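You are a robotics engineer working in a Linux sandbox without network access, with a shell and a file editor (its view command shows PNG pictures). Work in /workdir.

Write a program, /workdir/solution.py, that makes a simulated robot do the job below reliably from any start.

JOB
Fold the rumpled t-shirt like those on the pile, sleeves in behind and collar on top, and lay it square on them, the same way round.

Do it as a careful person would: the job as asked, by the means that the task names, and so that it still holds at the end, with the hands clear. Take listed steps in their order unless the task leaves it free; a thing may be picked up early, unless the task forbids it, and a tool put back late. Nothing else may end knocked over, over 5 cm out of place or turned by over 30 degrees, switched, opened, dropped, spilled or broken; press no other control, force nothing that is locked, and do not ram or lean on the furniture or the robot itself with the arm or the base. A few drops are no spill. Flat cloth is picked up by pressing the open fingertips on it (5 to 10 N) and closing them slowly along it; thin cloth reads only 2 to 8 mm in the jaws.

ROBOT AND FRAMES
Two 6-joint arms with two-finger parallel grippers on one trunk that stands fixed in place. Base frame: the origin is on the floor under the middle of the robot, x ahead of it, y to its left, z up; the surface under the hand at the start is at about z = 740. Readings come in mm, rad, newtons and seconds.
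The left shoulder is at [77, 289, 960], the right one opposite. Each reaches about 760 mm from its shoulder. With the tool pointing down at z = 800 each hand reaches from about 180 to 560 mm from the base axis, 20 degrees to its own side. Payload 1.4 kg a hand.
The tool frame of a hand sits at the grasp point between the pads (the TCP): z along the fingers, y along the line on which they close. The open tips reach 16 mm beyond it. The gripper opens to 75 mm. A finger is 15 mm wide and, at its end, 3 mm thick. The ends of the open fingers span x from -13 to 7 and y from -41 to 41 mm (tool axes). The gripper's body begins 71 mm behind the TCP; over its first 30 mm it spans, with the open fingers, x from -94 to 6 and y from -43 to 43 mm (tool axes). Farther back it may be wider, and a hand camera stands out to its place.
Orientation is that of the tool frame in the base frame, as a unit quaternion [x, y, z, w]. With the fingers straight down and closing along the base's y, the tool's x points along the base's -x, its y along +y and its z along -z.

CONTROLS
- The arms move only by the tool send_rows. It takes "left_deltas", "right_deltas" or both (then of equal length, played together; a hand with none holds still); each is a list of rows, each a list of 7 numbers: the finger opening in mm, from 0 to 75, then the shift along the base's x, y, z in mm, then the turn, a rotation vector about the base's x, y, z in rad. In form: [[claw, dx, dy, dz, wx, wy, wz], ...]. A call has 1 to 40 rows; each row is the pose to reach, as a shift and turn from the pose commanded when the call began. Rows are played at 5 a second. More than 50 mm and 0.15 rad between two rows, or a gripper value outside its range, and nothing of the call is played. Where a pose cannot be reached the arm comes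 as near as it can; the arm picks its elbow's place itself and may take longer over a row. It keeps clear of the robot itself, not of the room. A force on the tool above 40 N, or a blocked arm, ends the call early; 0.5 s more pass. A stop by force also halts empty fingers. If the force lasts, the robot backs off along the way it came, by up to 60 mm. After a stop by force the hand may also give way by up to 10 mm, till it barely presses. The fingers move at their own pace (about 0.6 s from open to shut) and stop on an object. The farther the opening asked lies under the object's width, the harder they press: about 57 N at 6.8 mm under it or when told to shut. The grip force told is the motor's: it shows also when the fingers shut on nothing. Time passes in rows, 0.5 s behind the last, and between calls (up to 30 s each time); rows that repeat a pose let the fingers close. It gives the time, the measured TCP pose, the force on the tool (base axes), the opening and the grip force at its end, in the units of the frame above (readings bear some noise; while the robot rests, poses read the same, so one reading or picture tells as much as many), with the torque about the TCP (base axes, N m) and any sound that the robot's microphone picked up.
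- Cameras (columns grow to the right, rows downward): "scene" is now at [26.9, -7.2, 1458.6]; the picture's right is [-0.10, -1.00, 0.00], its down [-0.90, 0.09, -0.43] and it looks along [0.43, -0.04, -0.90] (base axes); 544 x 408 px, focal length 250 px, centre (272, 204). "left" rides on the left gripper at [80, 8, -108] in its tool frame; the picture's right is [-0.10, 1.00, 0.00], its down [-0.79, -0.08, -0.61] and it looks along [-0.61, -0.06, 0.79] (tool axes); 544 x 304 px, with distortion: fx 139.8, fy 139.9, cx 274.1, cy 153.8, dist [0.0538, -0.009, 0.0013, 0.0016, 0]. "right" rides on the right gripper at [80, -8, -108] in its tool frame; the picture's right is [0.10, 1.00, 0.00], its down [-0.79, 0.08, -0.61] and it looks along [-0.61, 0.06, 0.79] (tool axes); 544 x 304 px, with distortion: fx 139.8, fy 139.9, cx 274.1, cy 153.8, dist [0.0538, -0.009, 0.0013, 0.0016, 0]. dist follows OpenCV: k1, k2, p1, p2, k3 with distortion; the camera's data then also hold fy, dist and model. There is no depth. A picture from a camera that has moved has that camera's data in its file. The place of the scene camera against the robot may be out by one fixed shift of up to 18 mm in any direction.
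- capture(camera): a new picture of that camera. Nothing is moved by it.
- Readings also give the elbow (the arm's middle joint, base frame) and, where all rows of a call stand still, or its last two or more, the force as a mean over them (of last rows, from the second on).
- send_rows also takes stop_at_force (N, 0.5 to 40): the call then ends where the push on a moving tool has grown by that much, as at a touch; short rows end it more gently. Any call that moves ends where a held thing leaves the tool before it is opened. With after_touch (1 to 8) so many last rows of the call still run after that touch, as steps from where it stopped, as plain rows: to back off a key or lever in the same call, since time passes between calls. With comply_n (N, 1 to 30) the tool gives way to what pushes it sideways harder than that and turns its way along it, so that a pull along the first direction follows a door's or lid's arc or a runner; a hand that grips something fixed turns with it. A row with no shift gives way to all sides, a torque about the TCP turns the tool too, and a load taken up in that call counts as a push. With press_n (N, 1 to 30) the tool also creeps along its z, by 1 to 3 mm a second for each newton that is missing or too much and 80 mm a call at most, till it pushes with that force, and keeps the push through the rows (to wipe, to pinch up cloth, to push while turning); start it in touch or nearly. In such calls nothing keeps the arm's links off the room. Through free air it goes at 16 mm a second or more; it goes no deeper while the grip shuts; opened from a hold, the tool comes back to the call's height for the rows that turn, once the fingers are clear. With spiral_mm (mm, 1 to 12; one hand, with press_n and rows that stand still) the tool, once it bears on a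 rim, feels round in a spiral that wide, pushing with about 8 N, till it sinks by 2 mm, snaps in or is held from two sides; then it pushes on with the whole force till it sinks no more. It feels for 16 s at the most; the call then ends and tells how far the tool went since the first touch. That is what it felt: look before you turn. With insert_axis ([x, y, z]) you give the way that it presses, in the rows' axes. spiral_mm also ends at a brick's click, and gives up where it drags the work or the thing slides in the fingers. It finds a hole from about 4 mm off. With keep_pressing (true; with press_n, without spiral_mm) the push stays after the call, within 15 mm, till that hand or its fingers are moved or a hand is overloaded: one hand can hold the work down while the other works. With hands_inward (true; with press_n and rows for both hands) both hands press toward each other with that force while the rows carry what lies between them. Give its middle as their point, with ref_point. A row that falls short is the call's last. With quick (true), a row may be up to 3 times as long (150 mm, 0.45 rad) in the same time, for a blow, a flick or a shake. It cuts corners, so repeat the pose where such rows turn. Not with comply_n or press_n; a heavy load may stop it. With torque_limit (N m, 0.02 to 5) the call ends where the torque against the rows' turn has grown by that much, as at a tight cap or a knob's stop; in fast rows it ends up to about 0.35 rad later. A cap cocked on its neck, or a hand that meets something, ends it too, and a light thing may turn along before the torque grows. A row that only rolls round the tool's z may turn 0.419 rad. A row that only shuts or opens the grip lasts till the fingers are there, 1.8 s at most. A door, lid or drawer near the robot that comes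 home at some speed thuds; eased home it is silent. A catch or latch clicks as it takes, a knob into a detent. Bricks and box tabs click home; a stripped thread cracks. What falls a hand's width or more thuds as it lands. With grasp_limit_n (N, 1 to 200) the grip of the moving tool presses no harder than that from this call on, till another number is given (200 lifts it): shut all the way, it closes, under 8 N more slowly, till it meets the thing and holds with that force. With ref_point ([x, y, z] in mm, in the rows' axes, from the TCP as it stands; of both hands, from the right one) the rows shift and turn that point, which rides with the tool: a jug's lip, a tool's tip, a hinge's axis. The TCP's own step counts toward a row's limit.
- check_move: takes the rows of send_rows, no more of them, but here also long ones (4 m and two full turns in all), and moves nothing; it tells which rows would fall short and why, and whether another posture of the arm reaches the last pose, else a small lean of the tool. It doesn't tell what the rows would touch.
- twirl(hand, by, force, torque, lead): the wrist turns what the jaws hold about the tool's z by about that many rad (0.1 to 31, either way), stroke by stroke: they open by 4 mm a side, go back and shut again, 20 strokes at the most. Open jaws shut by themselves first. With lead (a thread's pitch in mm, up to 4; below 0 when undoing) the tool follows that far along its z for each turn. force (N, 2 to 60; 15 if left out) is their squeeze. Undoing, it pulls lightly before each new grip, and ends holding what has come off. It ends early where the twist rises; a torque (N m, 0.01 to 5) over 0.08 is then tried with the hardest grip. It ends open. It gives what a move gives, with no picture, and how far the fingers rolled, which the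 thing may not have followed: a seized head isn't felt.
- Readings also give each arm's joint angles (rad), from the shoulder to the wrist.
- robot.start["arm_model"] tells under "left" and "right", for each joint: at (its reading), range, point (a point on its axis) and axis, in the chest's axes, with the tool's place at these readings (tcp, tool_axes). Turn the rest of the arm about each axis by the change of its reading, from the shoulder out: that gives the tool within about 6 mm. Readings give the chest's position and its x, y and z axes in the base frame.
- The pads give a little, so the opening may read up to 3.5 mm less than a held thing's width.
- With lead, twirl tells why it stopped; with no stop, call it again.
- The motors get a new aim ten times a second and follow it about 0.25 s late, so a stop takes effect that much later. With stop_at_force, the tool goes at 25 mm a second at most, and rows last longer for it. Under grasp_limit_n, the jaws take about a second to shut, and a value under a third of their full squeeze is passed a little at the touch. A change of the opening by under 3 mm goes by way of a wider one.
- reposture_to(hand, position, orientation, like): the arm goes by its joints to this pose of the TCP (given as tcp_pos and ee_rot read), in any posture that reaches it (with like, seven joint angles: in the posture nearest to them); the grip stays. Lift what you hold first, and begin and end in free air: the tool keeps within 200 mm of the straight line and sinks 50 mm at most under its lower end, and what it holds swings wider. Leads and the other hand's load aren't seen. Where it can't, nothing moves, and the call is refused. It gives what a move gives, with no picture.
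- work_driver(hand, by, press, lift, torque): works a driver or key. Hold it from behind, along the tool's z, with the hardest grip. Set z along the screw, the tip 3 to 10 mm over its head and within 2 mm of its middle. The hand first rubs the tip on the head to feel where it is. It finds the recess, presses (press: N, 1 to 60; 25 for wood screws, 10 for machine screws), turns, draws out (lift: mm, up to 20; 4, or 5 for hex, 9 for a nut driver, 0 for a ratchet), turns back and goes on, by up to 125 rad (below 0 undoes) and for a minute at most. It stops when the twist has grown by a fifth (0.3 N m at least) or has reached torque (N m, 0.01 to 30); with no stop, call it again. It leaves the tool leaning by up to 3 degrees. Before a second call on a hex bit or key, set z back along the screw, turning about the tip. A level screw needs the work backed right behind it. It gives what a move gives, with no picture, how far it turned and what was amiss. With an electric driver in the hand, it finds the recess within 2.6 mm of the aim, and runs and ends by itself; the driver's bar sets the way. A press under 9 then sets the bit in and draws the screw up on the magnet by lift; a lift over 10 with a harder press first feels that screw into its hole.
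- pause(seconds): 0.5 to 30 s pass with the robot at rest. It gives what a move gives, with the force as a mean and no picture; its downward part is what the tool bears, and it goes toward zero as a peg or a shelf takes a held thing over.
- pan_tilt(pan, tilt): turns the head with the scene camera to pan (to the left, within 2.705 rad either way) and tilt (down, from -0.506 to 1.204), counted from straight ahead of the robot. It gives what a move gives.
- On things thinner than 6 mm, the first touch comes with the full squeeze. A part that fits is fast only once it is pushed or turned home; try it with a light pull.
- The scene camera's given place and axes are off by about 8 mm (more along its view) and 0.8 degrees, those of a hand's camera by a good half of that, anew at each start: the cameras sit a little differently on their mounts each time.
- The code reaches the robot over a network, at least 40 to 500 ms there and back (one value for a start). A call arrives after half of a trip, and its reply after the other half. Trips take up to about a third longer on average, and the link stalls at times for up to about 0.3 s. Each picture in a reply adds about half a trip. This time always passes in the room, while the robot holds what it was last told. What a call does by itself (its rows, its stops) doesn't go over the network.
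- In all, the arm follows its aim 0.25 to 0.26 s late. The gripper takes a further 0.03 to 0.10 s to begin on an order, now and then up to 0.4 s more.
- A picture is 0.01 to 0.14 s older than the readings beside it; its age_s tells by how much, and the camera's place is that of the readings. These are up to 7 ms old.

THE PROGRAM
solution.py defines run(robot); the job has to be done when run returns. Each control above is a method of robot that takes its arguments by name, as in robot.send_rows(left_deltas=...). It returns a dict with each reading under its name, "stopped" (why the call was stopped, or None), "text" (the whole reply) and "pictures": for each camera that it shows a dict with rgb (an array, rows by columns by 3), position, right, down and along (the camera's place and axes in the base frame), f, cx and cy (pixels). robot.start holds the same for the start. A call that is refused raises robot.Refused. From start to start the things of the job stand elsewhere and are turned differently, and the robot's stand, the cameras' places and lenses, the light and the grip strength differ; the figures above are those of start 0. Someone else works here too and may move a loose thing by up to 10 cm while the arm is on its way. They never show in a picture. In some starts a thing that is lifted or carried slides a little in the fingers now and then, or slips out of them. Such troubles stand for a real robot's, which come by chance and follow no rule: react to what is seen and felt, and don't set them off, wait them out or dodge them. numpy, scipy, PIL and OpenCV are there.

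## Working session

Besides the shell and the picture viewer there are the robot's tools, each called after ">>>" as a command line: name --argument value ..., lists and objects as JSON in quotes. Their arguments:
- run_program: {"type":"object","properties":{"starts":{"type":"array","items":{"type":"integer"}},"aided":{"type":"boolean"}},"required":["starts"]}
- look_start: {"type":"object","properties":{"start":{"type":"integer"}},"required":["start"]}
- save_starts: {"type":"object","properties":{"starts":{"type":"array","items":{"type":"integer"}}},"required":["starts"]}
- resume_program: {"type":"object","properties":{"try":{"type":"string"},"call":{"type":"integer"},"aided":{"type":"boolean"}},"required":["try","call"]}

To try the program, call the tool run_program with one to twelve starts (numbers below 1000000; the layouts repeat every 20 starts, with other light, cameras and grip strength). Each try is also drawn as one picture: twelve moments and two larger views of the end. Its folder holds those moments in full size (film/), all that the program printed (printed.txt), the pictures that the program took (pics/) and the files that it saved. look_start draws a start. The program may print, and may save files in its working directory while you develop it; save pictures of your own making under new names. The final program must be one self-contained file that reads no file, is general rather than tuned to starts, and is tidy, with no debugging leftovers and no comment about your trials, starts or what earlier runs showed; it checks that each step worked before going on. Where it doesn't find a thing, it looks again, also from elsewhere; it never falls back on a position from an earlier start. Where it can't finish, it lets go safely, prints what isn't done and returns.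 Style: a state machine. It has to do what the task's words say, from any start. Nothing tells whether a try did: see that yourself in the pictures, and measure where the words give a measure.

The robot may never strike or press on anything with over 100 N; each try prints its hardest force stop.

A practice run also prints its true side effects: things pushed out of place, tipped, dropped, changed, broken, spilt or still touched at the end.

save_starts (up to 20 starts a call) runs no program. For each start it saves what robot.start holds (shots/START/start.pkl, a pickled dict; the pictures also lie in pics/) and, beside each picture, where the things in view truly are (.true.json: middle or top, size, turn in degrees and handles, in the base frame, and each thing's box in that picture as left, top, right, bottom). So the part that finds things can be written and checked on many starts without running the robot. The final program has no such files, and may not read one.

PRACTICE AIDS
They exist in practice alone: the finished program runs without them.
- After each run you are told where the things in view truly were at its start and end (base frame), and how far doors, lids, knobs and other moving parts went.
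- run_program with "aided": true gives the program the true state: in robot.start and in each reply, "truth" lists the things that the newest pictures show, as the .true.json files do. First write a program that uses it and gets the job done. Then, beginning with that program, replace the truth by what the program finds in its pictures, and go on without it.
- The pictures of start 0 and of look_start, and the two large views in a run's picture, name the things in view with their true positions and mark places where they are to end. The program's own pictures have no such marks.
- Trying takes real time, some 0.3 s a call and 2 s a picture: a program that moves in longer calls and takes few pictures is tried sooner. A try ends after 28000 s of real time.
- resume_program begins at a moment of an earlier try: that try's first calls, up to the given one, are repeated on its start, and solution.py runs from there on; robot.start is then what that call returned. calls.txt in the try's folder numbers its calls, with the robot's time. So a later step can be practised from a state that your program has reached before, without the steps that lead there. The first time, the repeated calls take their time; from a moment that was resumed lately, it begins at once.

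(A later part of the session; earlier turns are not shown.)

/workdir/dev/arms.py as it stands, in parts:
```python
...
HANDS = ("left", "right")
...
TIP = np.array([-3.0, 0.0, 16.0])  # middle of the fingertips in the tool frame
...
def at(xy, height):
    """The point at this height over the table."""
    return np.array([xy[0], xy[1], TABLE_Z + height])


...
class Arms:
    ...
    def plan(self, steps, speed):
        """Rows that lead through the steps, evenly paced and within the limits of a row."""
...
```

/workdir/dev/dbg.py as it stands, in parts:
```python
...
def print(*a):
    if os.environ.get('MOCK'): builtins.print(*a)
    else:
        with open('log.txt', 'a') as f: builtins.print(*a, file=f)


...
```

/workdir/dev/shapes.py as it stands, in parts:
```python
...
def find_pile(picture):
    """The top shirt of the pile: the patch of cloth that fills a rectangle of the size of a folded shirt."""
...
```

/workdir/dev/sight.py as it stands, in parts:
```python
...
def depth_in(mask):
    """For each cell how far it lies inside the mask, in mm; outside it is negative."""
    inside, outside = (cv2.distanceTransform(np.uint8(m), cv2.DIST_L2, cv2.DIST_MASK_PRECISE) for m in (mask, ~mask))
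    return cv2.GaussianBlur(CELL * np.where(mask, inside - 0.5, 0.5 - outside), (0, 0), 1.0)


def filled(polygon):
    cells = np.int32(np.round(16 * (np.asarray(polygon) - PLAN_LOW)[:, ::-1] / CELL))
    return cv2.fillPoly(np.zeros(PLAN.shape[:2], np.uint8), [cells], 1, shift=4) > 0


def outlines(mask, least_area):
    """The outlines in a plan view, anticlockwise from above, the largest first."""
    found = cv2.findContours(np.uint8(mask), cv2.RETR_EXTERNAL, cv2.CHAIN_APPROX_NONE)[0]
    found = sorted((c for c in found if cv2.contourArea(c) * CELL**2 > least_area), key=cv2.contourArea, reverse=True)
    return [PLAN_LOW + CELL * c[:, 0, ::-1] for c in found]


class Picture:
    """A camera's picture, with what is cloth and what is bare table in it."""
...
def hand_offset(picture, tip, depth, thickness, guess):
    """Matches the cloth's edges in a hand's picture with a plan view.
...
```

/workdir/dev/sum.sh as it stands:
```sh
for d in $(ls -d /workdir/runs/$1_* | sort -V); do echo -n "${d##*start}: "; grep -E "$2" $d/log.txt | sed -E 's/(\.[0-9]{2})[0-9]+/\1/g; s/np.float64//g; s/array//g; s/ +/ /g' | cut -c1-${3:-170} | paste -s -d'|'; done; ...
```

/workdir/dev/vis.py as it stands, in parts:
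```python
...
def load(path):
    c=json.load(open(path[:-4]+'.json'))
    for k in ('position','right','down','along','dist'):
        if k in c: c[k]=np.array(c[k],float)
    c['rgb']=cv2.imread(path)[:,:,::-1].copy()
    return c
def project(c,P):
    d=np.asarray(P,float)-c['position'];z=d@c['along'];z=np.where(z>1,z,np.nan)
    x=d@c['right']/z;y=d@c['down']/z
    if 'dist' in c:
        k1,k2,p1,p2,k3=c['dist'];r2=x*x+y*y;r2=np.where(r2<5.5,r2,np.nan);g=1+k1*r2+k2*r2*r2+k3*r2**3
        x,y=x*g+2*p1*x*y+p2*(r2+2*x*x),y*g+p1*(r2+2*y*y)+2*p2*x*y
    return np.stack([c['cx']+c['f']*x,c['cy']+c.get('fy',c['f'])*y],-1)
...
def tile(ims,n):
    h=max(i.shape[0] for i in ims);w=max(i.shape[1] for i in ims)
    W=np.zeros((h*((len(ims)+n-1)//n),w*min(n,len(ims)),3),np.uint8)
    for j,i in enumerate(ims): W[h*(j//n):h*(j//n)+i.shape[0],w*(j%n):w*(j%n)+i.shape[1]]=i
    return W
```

View /workdir/view/a.png

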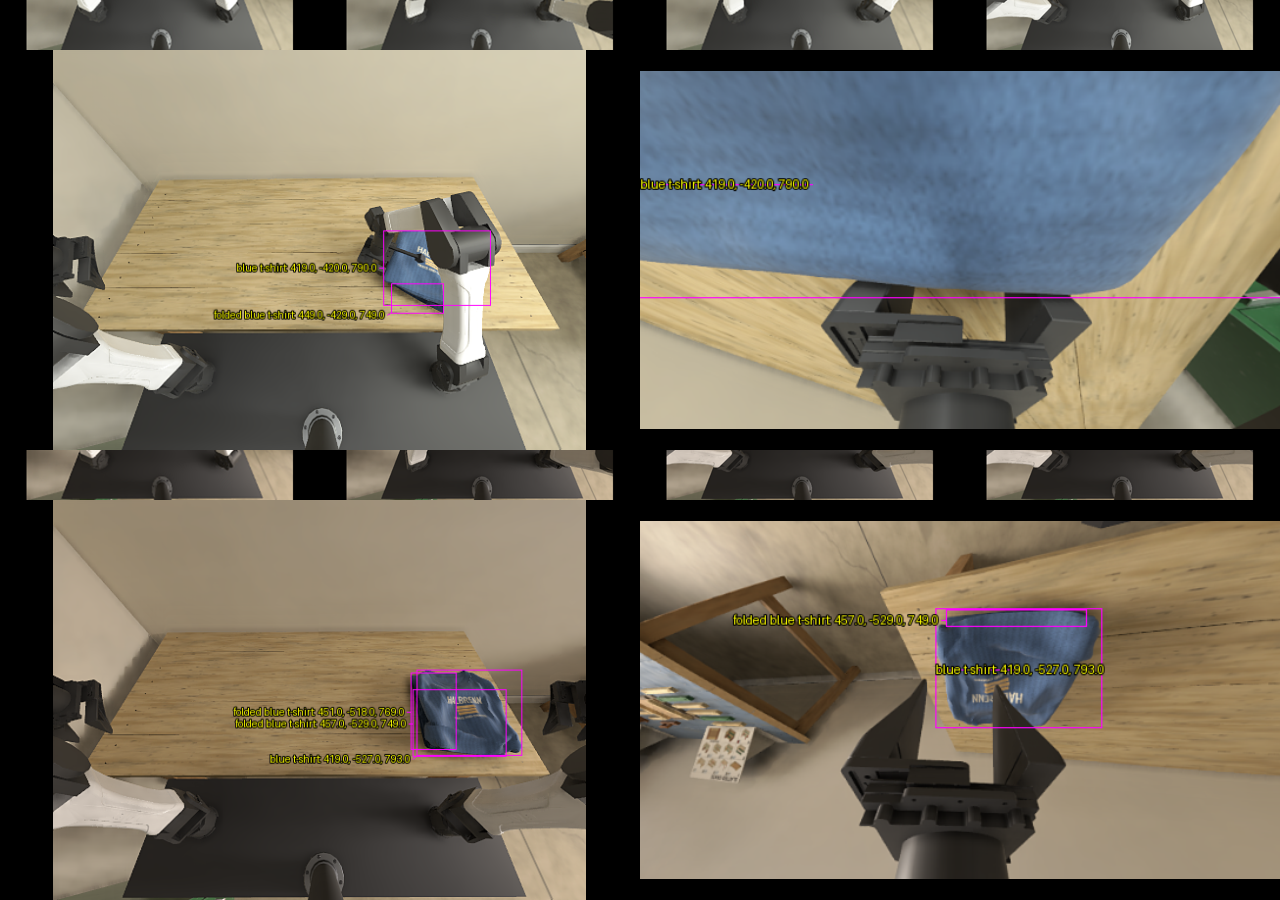

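```bash
cd /workdir && tail -n 14 runs/017_start3/log.txt | cut -c1-150; for k in 6 8; do echo == $k; sed -n 1,24p runs/017_start$k/log.txt | grep -vE "LOOK|PILE|VAR" | cut -c1-150; done; grep -l "left the tool" runs/*/log.txt runs/*/printed.txt
```

```text
  CAMLOW left 770 [663.  79. 890.]
TRIAL {'sweep': 15, 'op': 75, 'deep': 13, 'rows': 8, 'press': 0}
  GAP 5 [13  8  9] [333.7 238.5 870. ] [394.4  15.  870. ]
  reg left guess [-12.9  16.6] [-12.   25.2] 0.92
  reg right guess [-4.9  9.5] [-20.2  17.6] 1.0
  GAP 1 [2 8 9] [340.6 229.7 740. ] [411.2  10.6 740. ]
press t 122.2 real 813 l [341. 230. 740.] err [-5.2  3.9  4.2] F [-2.2  0.2 11.4] open 73.5 0.1
press t 122.2 real 813 r [411.  11. 740.] err [-7.9 -1.9  5.2] F [-4.2 -3.   9.6] open 74.5 1.1
  GAP 1 [0 8 9] [340.6 229.7 731.2] [411.2  10.6 732.2]
  NOTE ['stopped in row 7 (right hand): the held thing left the tool; the commanded pose is now the measured one']
stop t 125.6 real 862 l [344. 240. 743.] err [0. 0. 0.] F [ 0.2 -2.6 25.5] open 18.6 3.5
stop t 125.6 real 862 r [397.  12. 745.] err [0. 0. 0.] F [-3.  -2.7 17.2] open 21.7 0.4
FAIL stopped in row 7 (right hand): the held thing left the tool; the commanded pose is now the measured one
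  truth [[730, 87, 742], [354, -41, 742], [356, 26, 745], [735, 195, 741]] neck [545, -7, 745] open 0.4 top 787.0 {}
== 6
  truth [[605, 119, 742], [537, -314, 742], [207, -73, 741], [260, -71, 751]] neck [266, 175, 747] open 0.46 top 791.0 {}
  truth [[605, 119, 742], [537, -314, 742], [207, -73, 741], [260, -71, 751]] neck [266, 175, 747] open 0.46 top 791.0 {}
hem [ 551.9 -309.4] [615.9 120.9] 489
  reg left guess [0. 0.] [4.7 6.9] 1.0
  reg right guess [3.9 5.8] [9.9 6.8] 1.0
press t 12.2 real 17 l [601.  83. 740.] err [-1.5  1.5  7.2] F [ 3.3 -0.2 10.9] open 61.9 0.1
press t 12.2 real 17 r [ 544. -282.  740.] err [-4.  -0.6  2.5] F [-8.2  0.9  2.5] open 62.2 0.0
closed t 18.1 real 104 l [601.  83. 740.] err [ 5.2 -3.1  6.6] F [-5.   1.4  3.8] open 0.0 22.3
closed t 18.1 real 104 r [ 544. -282.  736.] err [-2.9  0.4  5.6] F [5.1 0.6 6.6] open 3.1 56.8
up t 19.4 real 123 l [601.  83. 775.] err [ 0.6 -1.8 -2.6] F [ 5.  -1.6 -0.9] open 0.0 22.3
up t 19.4 real 123 r [ 544. -282.  775.] err [ 1.7  0.4 -3.9] F [ 1.1  0.  -1.6] open 3.1 56.9
RETRY ['left']
press t 22.8 real 163 l [603.  84. 740.] err [-2.1 -1.   7.8] F [-2.6  1.5  8.6] open 72.4 0.0
closed t 30.5 real 260 l [603.  84. 738.] err [ 3.5 -8.4  8.6] F [ 1.8 -1.9  8.4] open 3.1 45.7
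up t 31.7 real 282 l [603.  84. 775.] err [ 1.2 -4.4 -4.6] F [ 3.6 -2.1 -2.8] open 3.1 45.5
hang t 36.5 real 435 l [ 500.  210. 1460.] err [  2.2  -2.4 -10.1] F [-2.6 -0.7 -1.9] open 3.1 45.1
hang t 36.5 real 435 r [ 500. -210. 1460.] err [ 3.1 -1.  -8.2] F [-3.5  1.8 -2.8] open 2.7 57.0
  truth [[530, 213, 1453], [515, -208, 1440], [529, -233, 888], [463, 175, 928]] neck [541, 57, 817] open 0.11 top 1471.0 {}
laid t 43.5 real 544 l [285. 210. 762.] err [-2.8 -1.2  1.5] F [ 2.4 -1.  -1. ] open 2.7 44.6
laid t 43.5 real 544 r [ 285. -210.  762.] err [-4.4  3.7  2.1] F [ 0.8  0.  -0.8] open 2.7 57.3
== 8
  truth [[680, 104, 742], [597, -326, 742], [276, -74, 741], [328, -74, 751]] neck [343, 172, 747] open 0.45 top 791.0 {}
  truth [[680, 104, 742], [597, -326, 742], [276, -74, 741], [328, -74, 751]] neck [343, 172, 747] open 0.45 top 791.0 {}
hem [ 596.9 -320.6] [687.4 115.5] 497
  reg left guess [0. 0.] [-11.5  13.4] 1.0
  reg right guess [-9.7 11.2] [2.1 2.8] 1.0
  CAMLOW left 735 [685.1  70.4 740. ]
press t 13.9 real 19 l [685.  70. 740.] err [ 9.1 -3.3 15.2] F [-7.3  3.1  8.4] open 62.2 0.0
press t 13.9 real 19 r [ 606. -288.  740.] err [-5.5 -1.7  1.7] F [-8.7 -0.7  1.9] open 62.2 0.2
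  CAMLOW left 743 [685.1  70.4 748.2]
closed t 19.9 real 115 l [685.  70. 748.] err [ 6.9 -3.   8.2] F [-6.8  1.8  2.7] open 0.7 0.8
closed t 19.9 real 115 r [ 606. -288.  735.] err [0.4 4.7 5.8] F [-6.4  0.7  6.8] open 3.7 19.1
  CAMLOW left 752 [685.1  70.4 775. ]
up t 21.4 real 135 l [685.  70. 775.] err [ 1.1 -1.  -3.1] F [ 8.  -3.1 -1.9] open 0.7 0.1
up t 21.4 real 135 r [ 606. -288.  775.] err [ 1.1  2.5 -4.1] F [ 1.   0.8 -2.8] open 3.7 18.4
hang t 26.9 real 211 l [ 500.  210. 1460.] err [ 0.7  1.2 -1.7] F [-2.9  0.3 -4.8] open 0.7 0.0
hang t 26.9 real 211 r [ 500. -210. 1460.] err [  3.7  -0.7 -11.5] F [-2.2 -0.3 -3.3] open 3.7 18.5
  truth [[568, -267, 1048], [492, -216, 1459], [449, -161, 915], [409, -168, 741]] neck [535, -130, 789] open 0.09 top 1486.0 {}
laid t 34.3 real 351 l [285. 210. 762.] err [-4.5  4.1  1.1] F [-0.1  0.6  0.6] open 0.7 0.0
laid t 34.3 real 351 r [ 285. -210.  762.] err [-3.7 -1.4  2.1] F [ 2.4 -0.7  0.4] open 3.7 17.7
  truth [[681, -257, 789], [271, -220, 763], [579, -153, 767], [385, -174, 741]] neck [560, -98, 742] open 0.18 top 829.0 {}
runs/006_start2/log.txt
runs/006_start9/log.txt
runs/017_start3/log.txt
```

```bash
cd /workdir && python3 dev/last.py 017 -i=0 -n 3 --raw -s 0.9 -k 6,8,0,1,3,7 -c left; sh dev/sum.sh 017 "reg " 60 | sed 's/reg //g; s/guess \[[^]]*\]//g; s/left/L/g; s/right/R/g'
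```

```text
0:  L  [-10.4 -10.8] 1.0| R  [-11.2 -9.5] 1.0| L  [-10.8 -11. ] 1.0| R  [ -6.4 -17.5] 1.0| L  [-31.3 -1.7] 1.0| R  [-46.2 -15.1] 0.53
1:  L  [-12.2 4.4] 1.0| R  [-9.1 -6.2] 1.0| L  [-11.6 0.1] 1.0| R  [ -8.1 -14.6] 1.0| L  [-19.2 16. ] 1.0| R  [-21.5 -14.2] 1.0
3:  L  [-7.4 13.6] 1.0| R  [-0. 2.] 1.0| L  [-15.9 19.8] 1.0| R  [ 1.8 -4.1] 1.0| L  [-12. 25.2] 0.92| R  [-20.2 17.6] 1.0
6:  L  [4.7 6.9] 1.0| R  [9.9 6.8] 1.0| L  [0.2 9.9] 1.0| R  [4. 1.5] 1.0| L  [ 2.1 11.5] 0.77| R  [-14.3 18.7] 0.75
7:  L  [10.1 8.5] 1.0| R  [16.7 7.7] 1.0| L  [10.1 10.8] 1.0| R  [21.8 -6.9] 0.98| L  [6.4 0. ] 0.89| R  [16.8 -3.1] 1.0
8:  L  [-11.5 13.4] 1.0| R  [2.1 2.8] 1.0
9:  L  [-9.8 56.8] 0.96| R  [26.4 30. ] 1.0| L  [-22.9 50.1] 1.0| R  [33.7 28.5] 1.0
10:  L  [16.4 2. ] 1.0| R  [ 7.3 -2.3] 1.0| L  [17.3 5. ] 1.0| R  [ 10.5 -10.7] 1.0
11:  L  [-7.8 17.3] 1.0| R  [1.7 3.9] 1.0| L  [-4.3 17.9] 1.0| R  [-0.4 -2.8] 1.0| L  [-7. 42.8] 0.95| R  [-16.3 16.9] 1.0
14:  L  [ 3.6 -4.6] 1.0| R  [ 7. -8.7] 1.0| L  [4.9 3.3] 0.96| R  [ 6.2 -11.9] 1.0| L  [-41.6 9.4] 0.97| R  [-43.7 8.2] 1.0
16:  L  [ 0.1 -9.4] 1.0| R  [ -1.3 -13.5] 1.0| L  [-6.8 -4. ] 1.0| R  [ 6.9 -19.5] 1.0| L  [-7.8 9.4] 1.0| R  [ 1.8 -12.8] 1.0
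17:  L  [-13.7 -3. ] 1.0| R  [ 0.3 -6.2] 1.0| L  [-11. -10.2] 1.0| R  [-2.7 -7.9] 1.0| L  [-13.3 3.7] 0.98| R  [-45.6 43.3] 0.52
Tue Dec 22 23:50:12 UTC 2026
```

View /workdir/view/a.png

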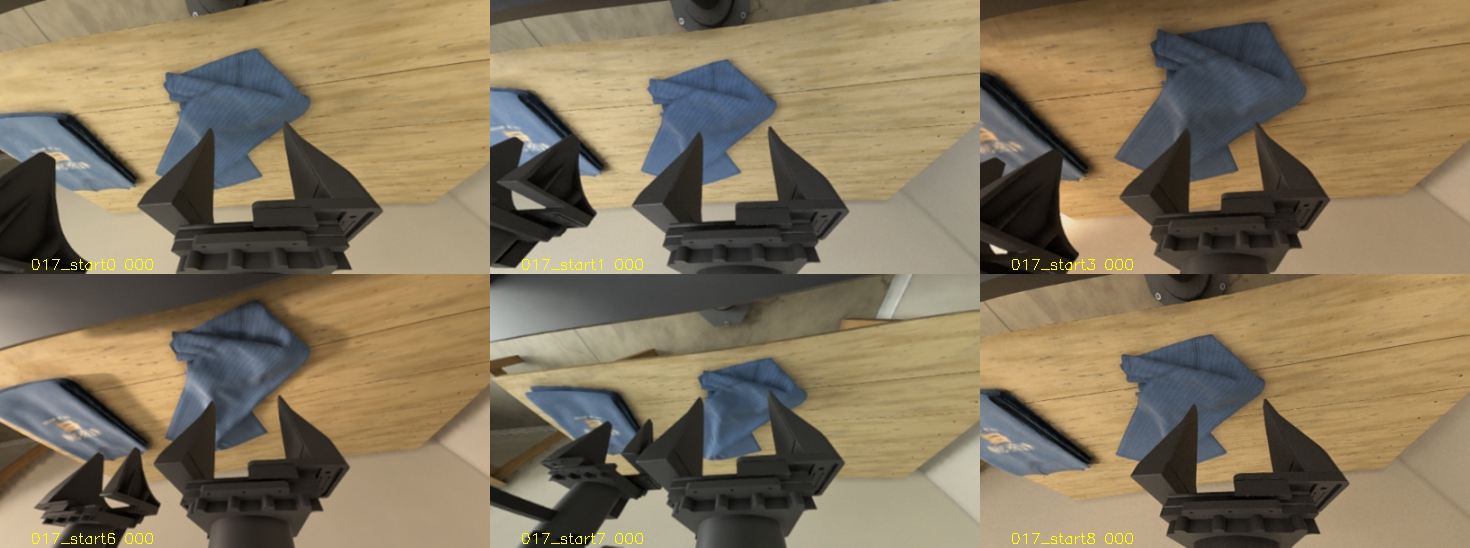

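```bash
cd /workdir && python3 dev/last.py 017 -i=5 -n 4 --raw -s 0.7 -k 0,1,3,6,7,10,16,17; cp view/a.png view/b.png;  python3 dev/last.py 017 -i=3 -n 3 --raw -s 0.9 -k 0,1,3,6,7,11,14,16,17 -c right; for k in 0 1 3 7 10 16 17; do grep "^hang" runs/017_start$k/log.txt | sed -n 3,4p | sed -E 's/hang t [0-9.]+ real [0-9]+//; s/ +/ /g' | paste -s; done; cat runs/*/log.txt | grep "^hang" | sed -E 's/.*open ([0-9.]+) .*/\1/' | sort -n | awk '{printf "%s ",$1}' | cut -c1-200
```

```text
 l [ 718. -39. 1150.] err [ 0.2 -2.1 -8.9] F [-7.1 4.7 -0.4] open 3.0 56.6	 r [ 368. -148. 1150.] err [ 0.2 -0.9 -0.8] F [2.9 0.3 2.9] open 2.9 57.0
 l [ 711. -41. 1150.] err [ -2.8 -0.7 -11.6] F [-8.9 3.8 -1.8] open 2.7 54.7	 r [ 368. -148. 1150.] err [-1.2 0.5 -3.8] F [ 3.7 -0.2 1.3] open 3.0 5.3
 l [ 749. -30. 1150.] err [-4. -5.8 0.9] F [-11. 4.1 -0.4] open 3.2 17.3	 r [ 368. -148. 1150.] err [ 2.2 -0.9 -1.1] F [4.4 1.4 1.7] open 3.4 17.6
 l [ 707. -43. 1150.] err [-2.9 -3.4 -9.1] F [-9.4 3.9 -2.9] open 4.4 54.2	 r [ 368. -148. 1150.] err [ 0.6 -0.5 -1.1] F [4.8 1.1 2.4] open 3.2 54.9
 l [ 705. -43. 1150.] err [-2.3 -2.5 -7.7] F [-2. 1. 0.2] open 3.8 57.9	 r [ 368. -148. 1150.] err [-1.3 -0.5 -4.8] F [3. 0.8 3.8] open 3.1 50.2
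 l [ 711. -42. 1150.] err [-2.6 -3.9 -8.1] F [-9.7 4.4 -2.1] open 4.2 59.8	 r [ 368. -148. 1150.] err [ 3.4 0.7 -0.8] F [5.1 1.4 3. ] open 2.9 60.1
 l [ 723. -38. 1150.] err [-0.8 -3.1 -6.7] F [-10.7 3.6 -1.4] open 3.0 60.5	 r [ 368. -148. 1150.] err [ 2.1 -1. -0.6] F [ 1.3 -0.2 -0.5] open 3.5 21.3
0.0 0.0 0.0 0.0 0.0 0.0 0.0 0.0 0.0 0.0 0.0 0.0 0.0 0.0 0.0 0.0 0.0 0.0 0.0 0.0 0.0 0.0 0.0 0.0 0.0 0.0 0.0 0.0 0.0 0.0 0.0 0.0 0.0 0.0 0.0 0.0 0.0 0.0 0.7 2.0 2.0 2.0 2.0 2.1 2.3 2.5 2.6 2.6 2.7 2.7 
```

View /workdir/view/b.png

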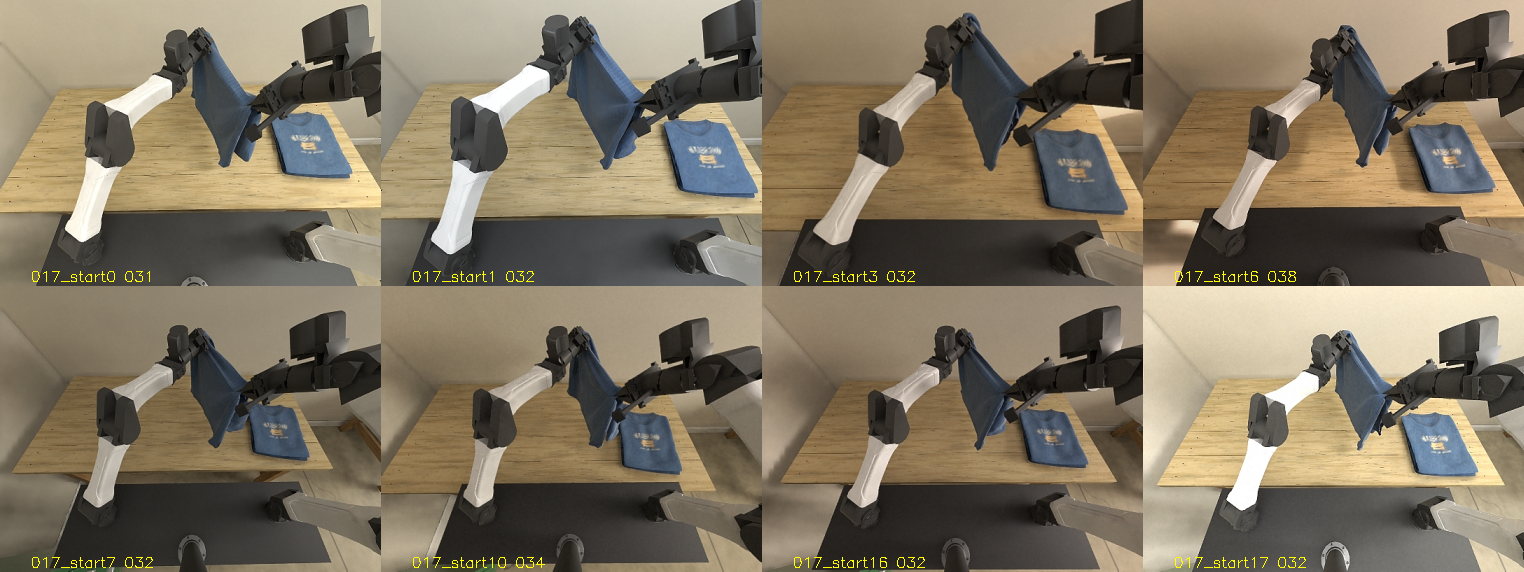

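View /workdir/view/a.png

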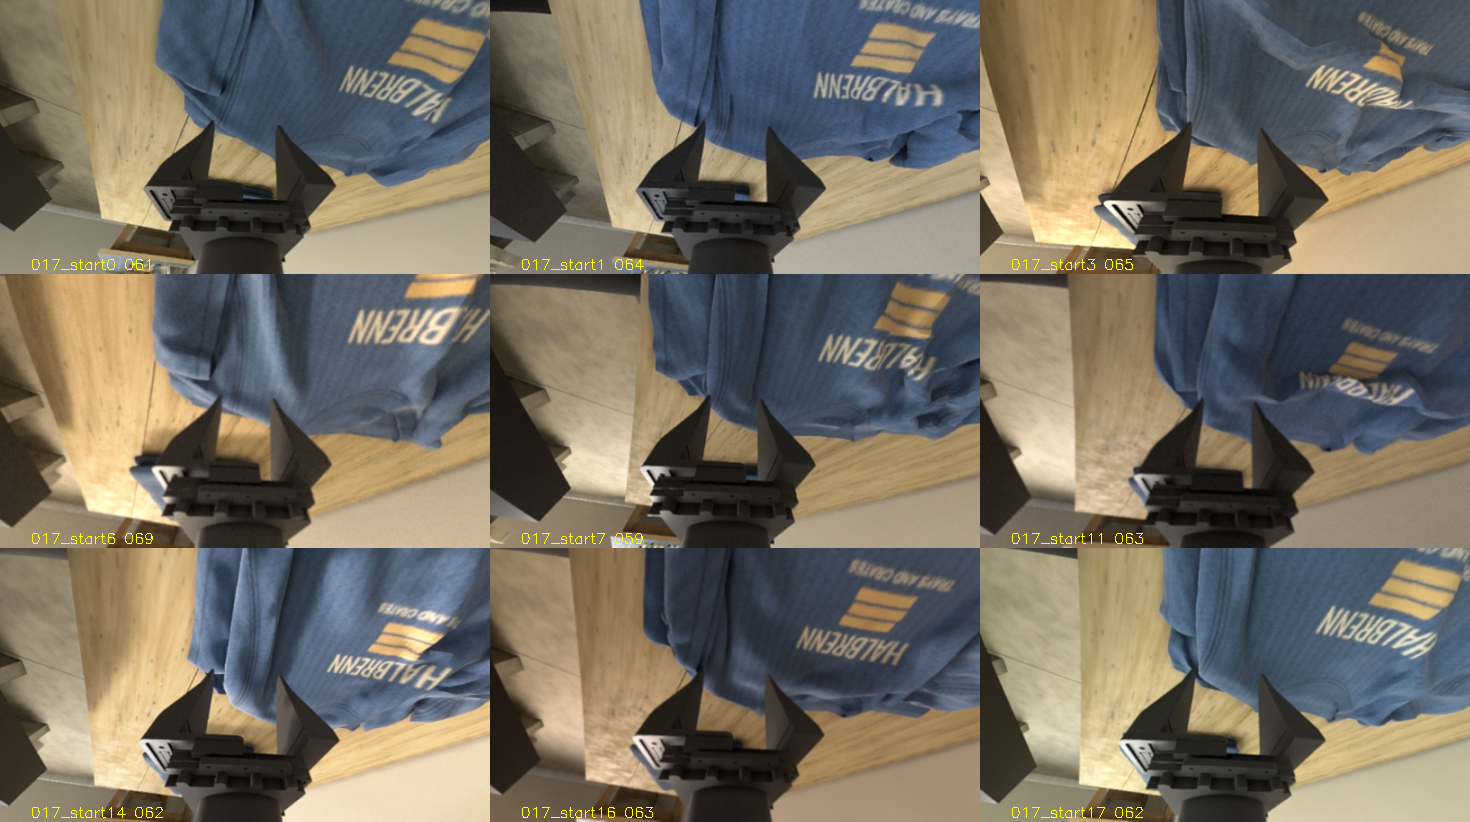

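```bash
cd /workdir && python3 -c "
import cv2,glob,numpy as np
rows=[]
for i,(x0,x1,y0,y1) in ((-4,(320,544,20,230)),(-3,(260,420,80,230))):
  rows.append(np.hstack([cv2.resize(np.uint8(255*(cv2.imread(sorted(glob.glob(f'runs/017_start{k}/pics/*scene.png'))[i])[y0:y1,x0:x1]/255.)**0.7),(480,450),interpolation=cv2.INTER_CUBIC) for k in (0,16,17)]))
cv2.imwrite('view/a.png',np.vstack(rows))"; for d in runs/014_*; do grep truth $d/log.txt | sed -E 's/.*top ([0-9]+).*/\1/' | paste -s; done
```

```text
791	797	1251	971	772	1094	1145	802	824
791	790	1243	979	771	1085	1140	795	790
791	798	799	1258	986	772
791	808	1252	1012	774	1079	1153	819	836
791	790	790
791	792	1238	979	770	1083	1145	830	854
791	791	1253	1015	770	1080	1157	825	828
791	790	1247	977	763	1086	1153	826	810
791	809	794	1257	975	768	1088	1165	832	839
791	1009	1009
791	792	1255	1017	768	1084	1160	819	826
791	802	787	1268	977	793	791
```

View /workdir/view/a.png

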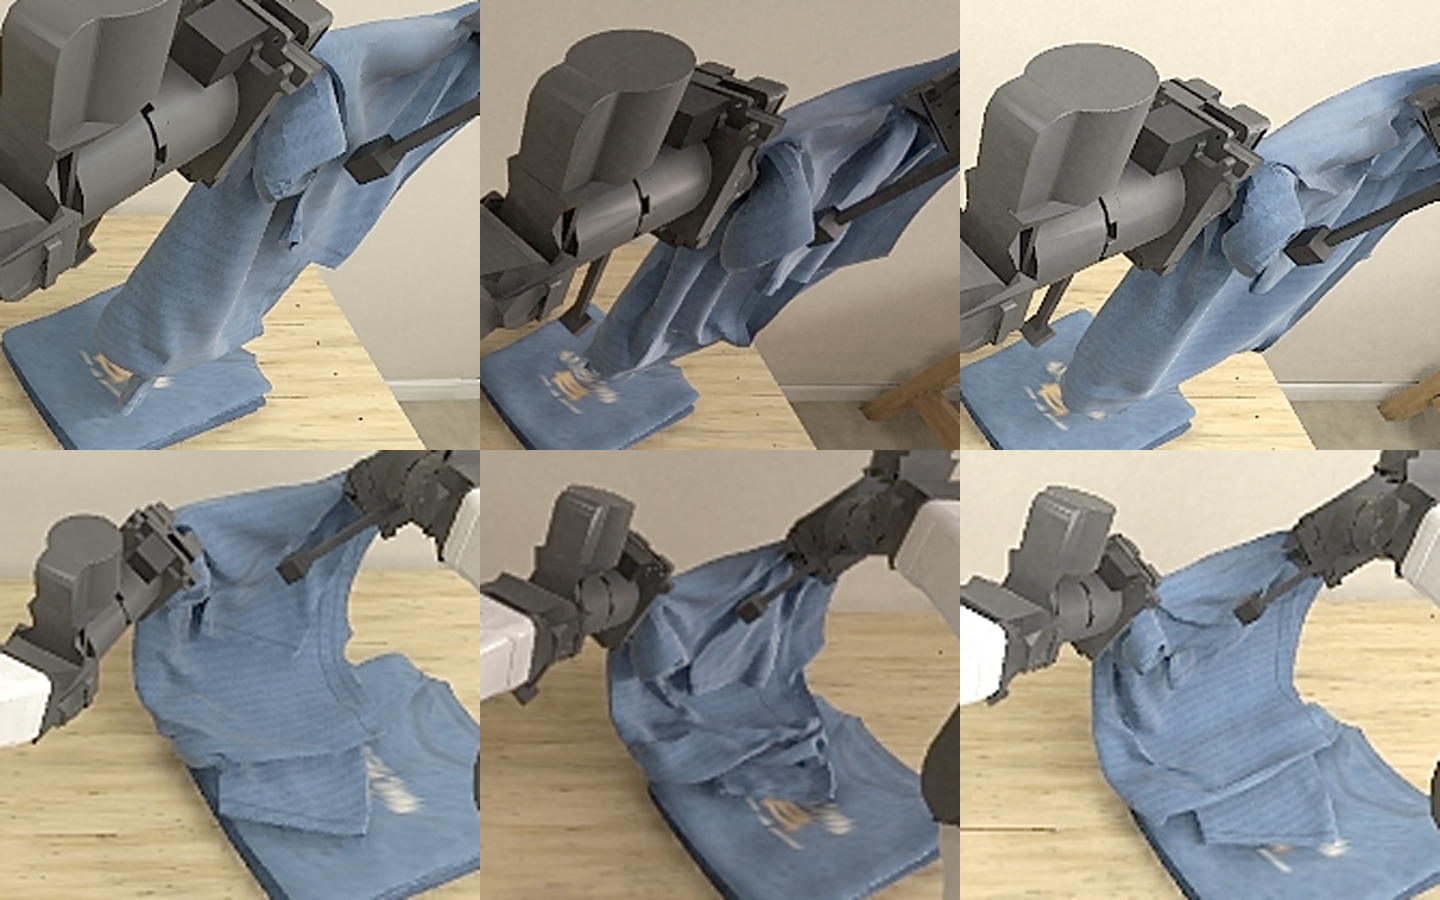

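```bash
cd /workdir && cat dev/vis.py dev/mock.py; ls runs/017_start9/pics | head -12; ls shots | head -30 | paste -s; head -c 900 runs/017_start9/pics/000_scene.json; grep -E "^hem |truth" runs/017_start9/log.txt | head -3
```

```text
import json,sys,glob,os,numpy as np,cv2
def load(path):
    c=json.load(open(path[:-4]+'.json'))
    for k in ('position','right','down','along','dist'):
        if k in c: c[k]=np.array(c[k],float)
    c['rgb']=cv2.imread(path)[:,:,::-1].copy()
    return c
def project(c,P):
    d=np.asarray(P,float)-c['position'];z=d@c['along'];z=np.where(z>1,z,np.nan)
    x=d@c['right']/z;y=d@c['down']/z
    if 'dist' in c:
        k1,k2,p1,p2,k3=c['dist'];r2=x*x+y*y;r2=np.where(r2<5.5,r2,np.nan);g=1+k1*r2+k2*r2*r2+k3*r2**3
        x,y=x*g+2*p1*x*y+p2*(r2+2*x*x),y*g+p1*(r2+2*y*y)+2*p2*x*y
    return np.stack([c['cx']+c['f']*x,c['cy']+c.get('fy',c['f'])*y],-1)
def ortho(c,z=742,xr=(100,1000),yr=(-850,850),s=1.0,grid=True):
    xs=np.arange(xr[1],xr[0],-1/s);ys=np.arange(yr[1],yr[0],-1/s)
    X,Y=np.meshgrid(xs,ys,indexing='ij')
    uv=np.nan_to_num(project(c,np.stack([X,Y,np.full_like(X,z)],-1)),nan=-99).astype(np.float32)-0.5
    im=cv2.remap(c['rgb'],uv[...,0],uv[...,1],cv2.INTER_CUBIC)[:,:,::-1].copy()
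    if grid:
        for x in range(-200,1200,100):
            for y in range(-1000,1000,100):
                p=(int((yr[1]-y)*s),int((xr[1]-x)*s));cv2.drawMarker(im,p,(0,0,255),cv2.MARKER_CROSS,5)
            cv2.putText(im,str(x),(0,int((xr[1]-x)*s)+4),0,0.35,(0,0,160))
        for y in range(-1000,1000,100): cv2.putText(im,str(y),(int((yr[1]-y)*s)-10,10),0,0.33,(0,0,160))
    return im
def tile(ims,n):
    h=max(i.shape[0] for i in ims);w=max(i.shape[1] for i in ims)
    W=np.zeros((h*((len(ims)+n-1)//n),w*min(n,len(ims)),3),np.uint8)
    for j,i in enumerate(ims): W[h*(j//n):h*(j//n)+i.shape[0],w*(j%n):w*(j%n)+i.shape[1]]=i
    return W
import pickle,json,sys,importlib.util,numpy as np
from scipy.spatial.transform import Rotation as R
class Robot:
    class Refused(Exception): pass
    def __init__(s,k):
        s.start=pickle.load(open(f'/workdir/shots/{k}/start.pkl','rb'));s.start['truth']=json.load(open(f'/workdir/shots/{k}/pics/000_scene.true.json'))['things'];s.t=0;s.now=dict(s.start)
    def send_rows(s,**k):
        for h in('left','right'):
            if h+'_deltas' in k:
                a=np.array([[0]*7]+k[h+'_deltas']);d=np.linalg.norm(np.diff(a[:,1:4],axis=0),axis=1).max();n=len(a)-1
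                if d>50: print('TOO FAST',d)
                s.now[h+'_tcp_pos']=list(s.now[h+'_tcp_pos']+a[-1,1:4]);s.now[h+'_ee_rot']=list((R.from_rotvec(a[-1,4:])*R.from_quat(s.now[h+'_ee_rot'])).as_quat())
        s.t+=n*0.2+0.5
        return {**s.now,'time_s':round(s.t,1)}
    def __getattr__(s,n): return lambda **k:s.now
sp=importlib.util.spec_from_file_location('s','/workdir/solution.py');m=importlib.util.module_from_spec(sp);sp.loader.exec_module(m)
for k in sys.argv[1:]: r=Robot(int(k));m.run(r);print('TIME',r.t)
000_left.json
000_left.png
000_right.json
000_right.png
000_scene.json
000_scene.png
003_scene.json
003_scene.png
005_scene.json
005_scene.png
007_left.json
007_left.png
0	1	10	11	12	13	14	15	16	17	18	19	2	3	4	5	6	7	8	9
{"position": [19.0, 12.7, 1453.7], "right": [0.1917, -0.9815, 0.0], "down": [-0.9148, -0.1787, -0.3624], "along": [0.3556, 0.0695, -0.932], "f": 207.5, "cx": 272.0, "cy": 204.0, "age_s": 0.099}  truth [[626, 163, 742], [557, -270, 742], [228, -28, 741], [281, -27, 751]] neck [287, 220, 747] open 0.46 top 791.0 {}
  truth [[626, 163, 742], [557, -270, 742], [228, -28, 741], [281, -27, 751]] neck [287, 220, 747] open 0.46 top 791.0 {}
hem [ 584.  -242.8] [656.3 194.3] 497
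```

```bash
cd /workdir && for k in 9 3 17; do grep -A5 -m1 "^hang" runs/017_start$k/log.txt | sed -E 's/ t [0-9.]+ real [0-9]+//; s/ +/ /g; s/F .*//' | cut -c1-60 | paste -s; done; cat > dev/t_pile.py <<'E'
import sys,re;sys.path.insert(0,'/workdir/dev')
from vis import *
exec(''.join(open(f'/workdir/dev/{n}.py').read() for n in ('arms','sight','shapes')))
np.set_printoptions(precision=0,suppress=True)
for d in sorted(glob.glob('runs/008_*')+glob.glob('runs/009_*')):
    p=Picture(load(sorted(glob.glob(d+'/pics/*scene.png'))[1]));b=find_pile(p);m=p.plan(p.cloth,4,-1)>0;O=outlines(m,15000)
    gap=min(np.linalg.norm(O[0][:,None]-O[1][None,::3],axis=2).ravel()) if len(O)>1 else 0
    print(d[-2:],b and (b.centre,round(b.yaw,2),int(b.length),int(b.width)),len(O),int(gap))
E
python3 dev/t_pile.py | sed 's/np.float64//;s/array//' | paste - -
```

```text
hang l [ 500. 240. 1460.] err [ 0.7 -0.8 -4.4] 	hang r [ 500. -180. 1460.] err [ 0.9 3.6 -9.9] 	 truth [[539, 237, 1415], [486, -178, 1461], [526, -194, 920	laid l [285. 240. 762.] err [-3. -0. 0.9] 	laid r [ 285. -180. 762.] err [-2. -2.4 1.4] 	 truth [[278, 260, 756], [292, -190, 746], [581, -125, 745],
hang l [ 500. 210. 1460.] err [ 2.1 -0.4 -6.3] 	hang r [ 500. -210. 1460.] err [ 1.9 2. -10.8] 	 truth [[518, 206, 1446], [482, -209, 1457], [461, -258, 921	laid l [285. 210. 762.] err [-3.7 -0.5 2. ] 	laid r [ 285. -210. 762.] err [-4.6 -1.5 2. ] 	 truth [[293, 224, 757], [306, -216, 749], [622, -212, 747],
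hang l [ 500. 210. 1460.] err [ 1.7 -0.9 -6.3] 	hang r [ 500. -210. 1460.] err [ 3.3 1. -10.5] 	 truth [[511, 204, 1445], [499, -206, 1442], [532, -279, 913	laid l [285. 210. 762.] err [-1.6 -2. 2.7] 	laid r [ 285. -210. 762.] err [-1.7 -0.3 1.6] 	 truth [[279, 210, 753], [290, -229, 747], [634, -225, 741],
20 (([ 526., -534.]), (-0.06), 337, 268) 2 96	21 (([ 470., -570.]), (-0.09), 348, 275) 2 139
22 (([ 433., -544.]), (0.06), 337, 264) 2 114	23 (([ 367., -517.]), (-0.08), 347, 276) 2 116
24 (([ 497., -523.]), (-0.18), 333, 266) 2 104	25 (([ 473., -576.]), (0.21), 352, 281) 2 80
26 (([ 421., -551.]), (0.03), 343, 273) 2 88	27 (([ 480., -498.]), (-0.13), 337, 270) 2 106
28 (([ 475., -568.]), (-0.08), 346, 275) 2 102	29 (([ 449., -489.]), (-0.13), 333, 265) 2 91
30 (([ 415., -430.]), (-0.14), 350, 275) 2 112	31 (([ 439., -587.]), (-0.02), 344, 271) 2 132
32 (([ 525., -525.]), (-0.12), 342, 273) 2 102	33 (([ 433., -519.]), (0.09), 336, 264) 2 90
34 (([ 476., -601.]), (0.01), 344, 276) 2 118	35 (([ 381., -622.]), (-0.11), 335, 267) 2 112
36 (([ 427., -539.]), (-0.09), 339, 269) 2 140	37 (([ 390., -514.]), (-0.01), 336, 265) 2 76
38 (([ 495., -556.]), (0.1), 335, 265) 2 90	39 (([ 407., -547.]), (0.06), 344, 271) 2 102
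```

```bash
cd /workdir && cat > dev/t_9.py <<'E'
import sys,re;sys.path.insert(0,'/workdir/dev')
from vis import *
exec(''.join(open(f'/workdir/dev/{n}.py').read() for n in ('arms','sight','shapes')))
np.set_printoptions(precision=2,suppress=True)
ims=[]
for k in (9,3):
  d=f'runs/017_start{k}';S=sorted(glob.glob(d+'/pics/*scene.png'))
  for si,hi in ((2,1),(4,2)):
    p=Picture(load(S[si]));o=outlines(p.plan(p.cloth,4,-1)>0,15000)[0];dep=depth_in(filled(o))
    c=load(sorted(glob.glob(d+'/pics/*left.png'))[hi]);q=Picture(c)
    M=np.array([[-0.10,1.00,0.00],[-0.79,-0.08,-0.61],[-0.61,-0.06,0.79]]).T;A=q.axes@np.linalg.inv(M);tip=q.place+A@(TIP-[80,8,-108])
    r=hand_offset(q,tip,dep,4,np.zeros(2));print(tip,r,hand_offset.last)
    r=hand_offset(q,tip,dep,4,np.array([28,29.]) if k==9 else np.zeros(2));print(r,hand_offset.last)
    im=c['rgb'][:,:,::-1].copy()
    for P in (tip+A@[0,31,0],tip-A@[0,31,0],at(tip,0)): cv2.drawMarker(im,tuple(np.int32(project(c,P))),(0,0,255),0,7)
    ims.append(im)
cv2.imwrite('view/a.png',tile(ims,2))
E
python3 dev/t_9.py; cat runs/017_start9/pics/007_left.json
```

```text
[634.13 167.28 783.01] (array([-9.94, 56.5 ]), 0.9452054794520548) [-9.94 56.5  -6.25  0.04  0.01 -0.01]
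(array([-1.21, 63.53]), 0.9696969696969697) [-1.21 63.53 -4.34  0.03  0.02 -0.  ]
[553.72 163.25 792.6 ] (array([-17.52,  46.09]), 1.0) [-17.52  46.09  -1.19   0.02   0.05  -0.02]
(array([25.75, 46.25]), 1.0) [25.75 46.25  0.15  0.01  0.   -0.01]
[616.07 129.91 790.57] (array([-7.47, 13.6 ]), 1.0) [-7.47 13.6  -0.82  0.01  0.   -0.01]
(array([-7.47, 13.6 ]), 1.0) [-7.47 13.6  -0.82  0.01  0.   -0.01]
[530.28 191.43 796.5 ] (array([-11.3 ,  19.35]), 1.0) [-11.3   19.35  -1.03   0.01   0.03  -0.  ]
(array([-11.3 ,  19.35]), 1.0) [-11.3   19.35  -1.03   0.01   0.03  -0.  ]
{"position": [510.1, 204.7, 857.6], "right": [0.3153, 0.9479, 0.047], "down": [0.404, -0.1789, 0.8971], "along": [0.8587, -0.2639, -0.4393], "f": 139.8, "cx": 274.1, "cy": 153.8, "fy": 139.9, "dist": [0.0538, -0.009, 0.0013, 0.0016, 0], "model": "radial", "age_s": 0.128}
```

View /workdir/view/a.png

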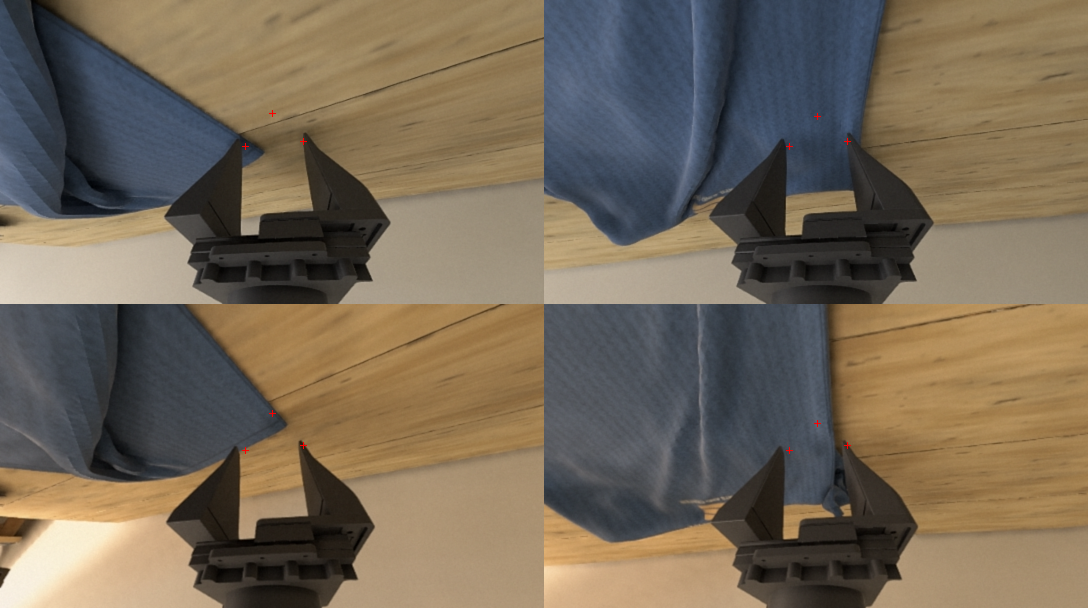

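```bash
cd /workdir && cat > dev/t_fing.py <<'E'
import sys,re,pickle;sys.path.insert(0,'/workdir/dev')
from vis import *
exec(''.join(open(f'/workdir/dev/{n}.py').read() for n in ('arms','sight','shapes')))
ims=[]
for h in HANDS:
  acc=[]
  for k in range(20):
    s=pickle.load(open(f'shots/{k}/start.pkl','rb'));c=load(f'shots/{k}/pics/000_{h}.png');A=Rotation.from_quat(s[h+'_ee_rot']).as_matrix()
    if h=='left' and k%3==0: print(k,c['f'],c['rgb'].shape,((c['position']-s[h+'_tcp_pos'])@A).round(),(c['along']@A).round(2),s[h+'_opening'])
    Z,Y=np.meshgrid(np.arange(40,-50,-.25),np.arange(-90,90,.25),indexing='ij')
    uv=np.float32(project(c,s[h+'_tcp_pos']+np.dstack([0*Y,Y,Z])@A.T))-.5
    acc.append(cv2.remap(c['rgb'],uv,None,1)[:,:,::-1])
  im=np.uint8(np.median(acc,0))
  for z in range(-40,40,10):
    for y in range(-80,90,10): cv2.circle(im,((y+90)*4,(40-z)*4),1+(y==0 or z==0),(0,0,255),-1)
  ims.append(im)
cv2.imwrite('view/a.png',tile(ims,2))
E
python3 dev/t_fing.py
```

```text
0 139.8 (304, 544, 3) [  80.    8. -108.] [-0.61 -0.06  0.79] 75.0
3 139.8 (304, 544, 3) [  79.    8. -108.] [-0.61 -0.06  0.79] 75.0
6 139.8 (304, 544, 3) [  80.    7. -108.] [-0.61 -0.06  0.79] 75.1
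9 139.8 (304, 544, 3) [  80.    8. -108.] [-0.61 -0.06  0.79] 74.9
12 139.8 (304, 544, 3) [  80.    8. -108.] [-0.61 -0.06  0.79] 75.0
15 139.8 (304, 544, 3) [  80.    8. -108.] [-0.61 -0.06  0.79] 75.0
18 139.8 (304, 544, 3) [  80.    8. -108.] [-0.61 -0.06  0.79] 74.9
```

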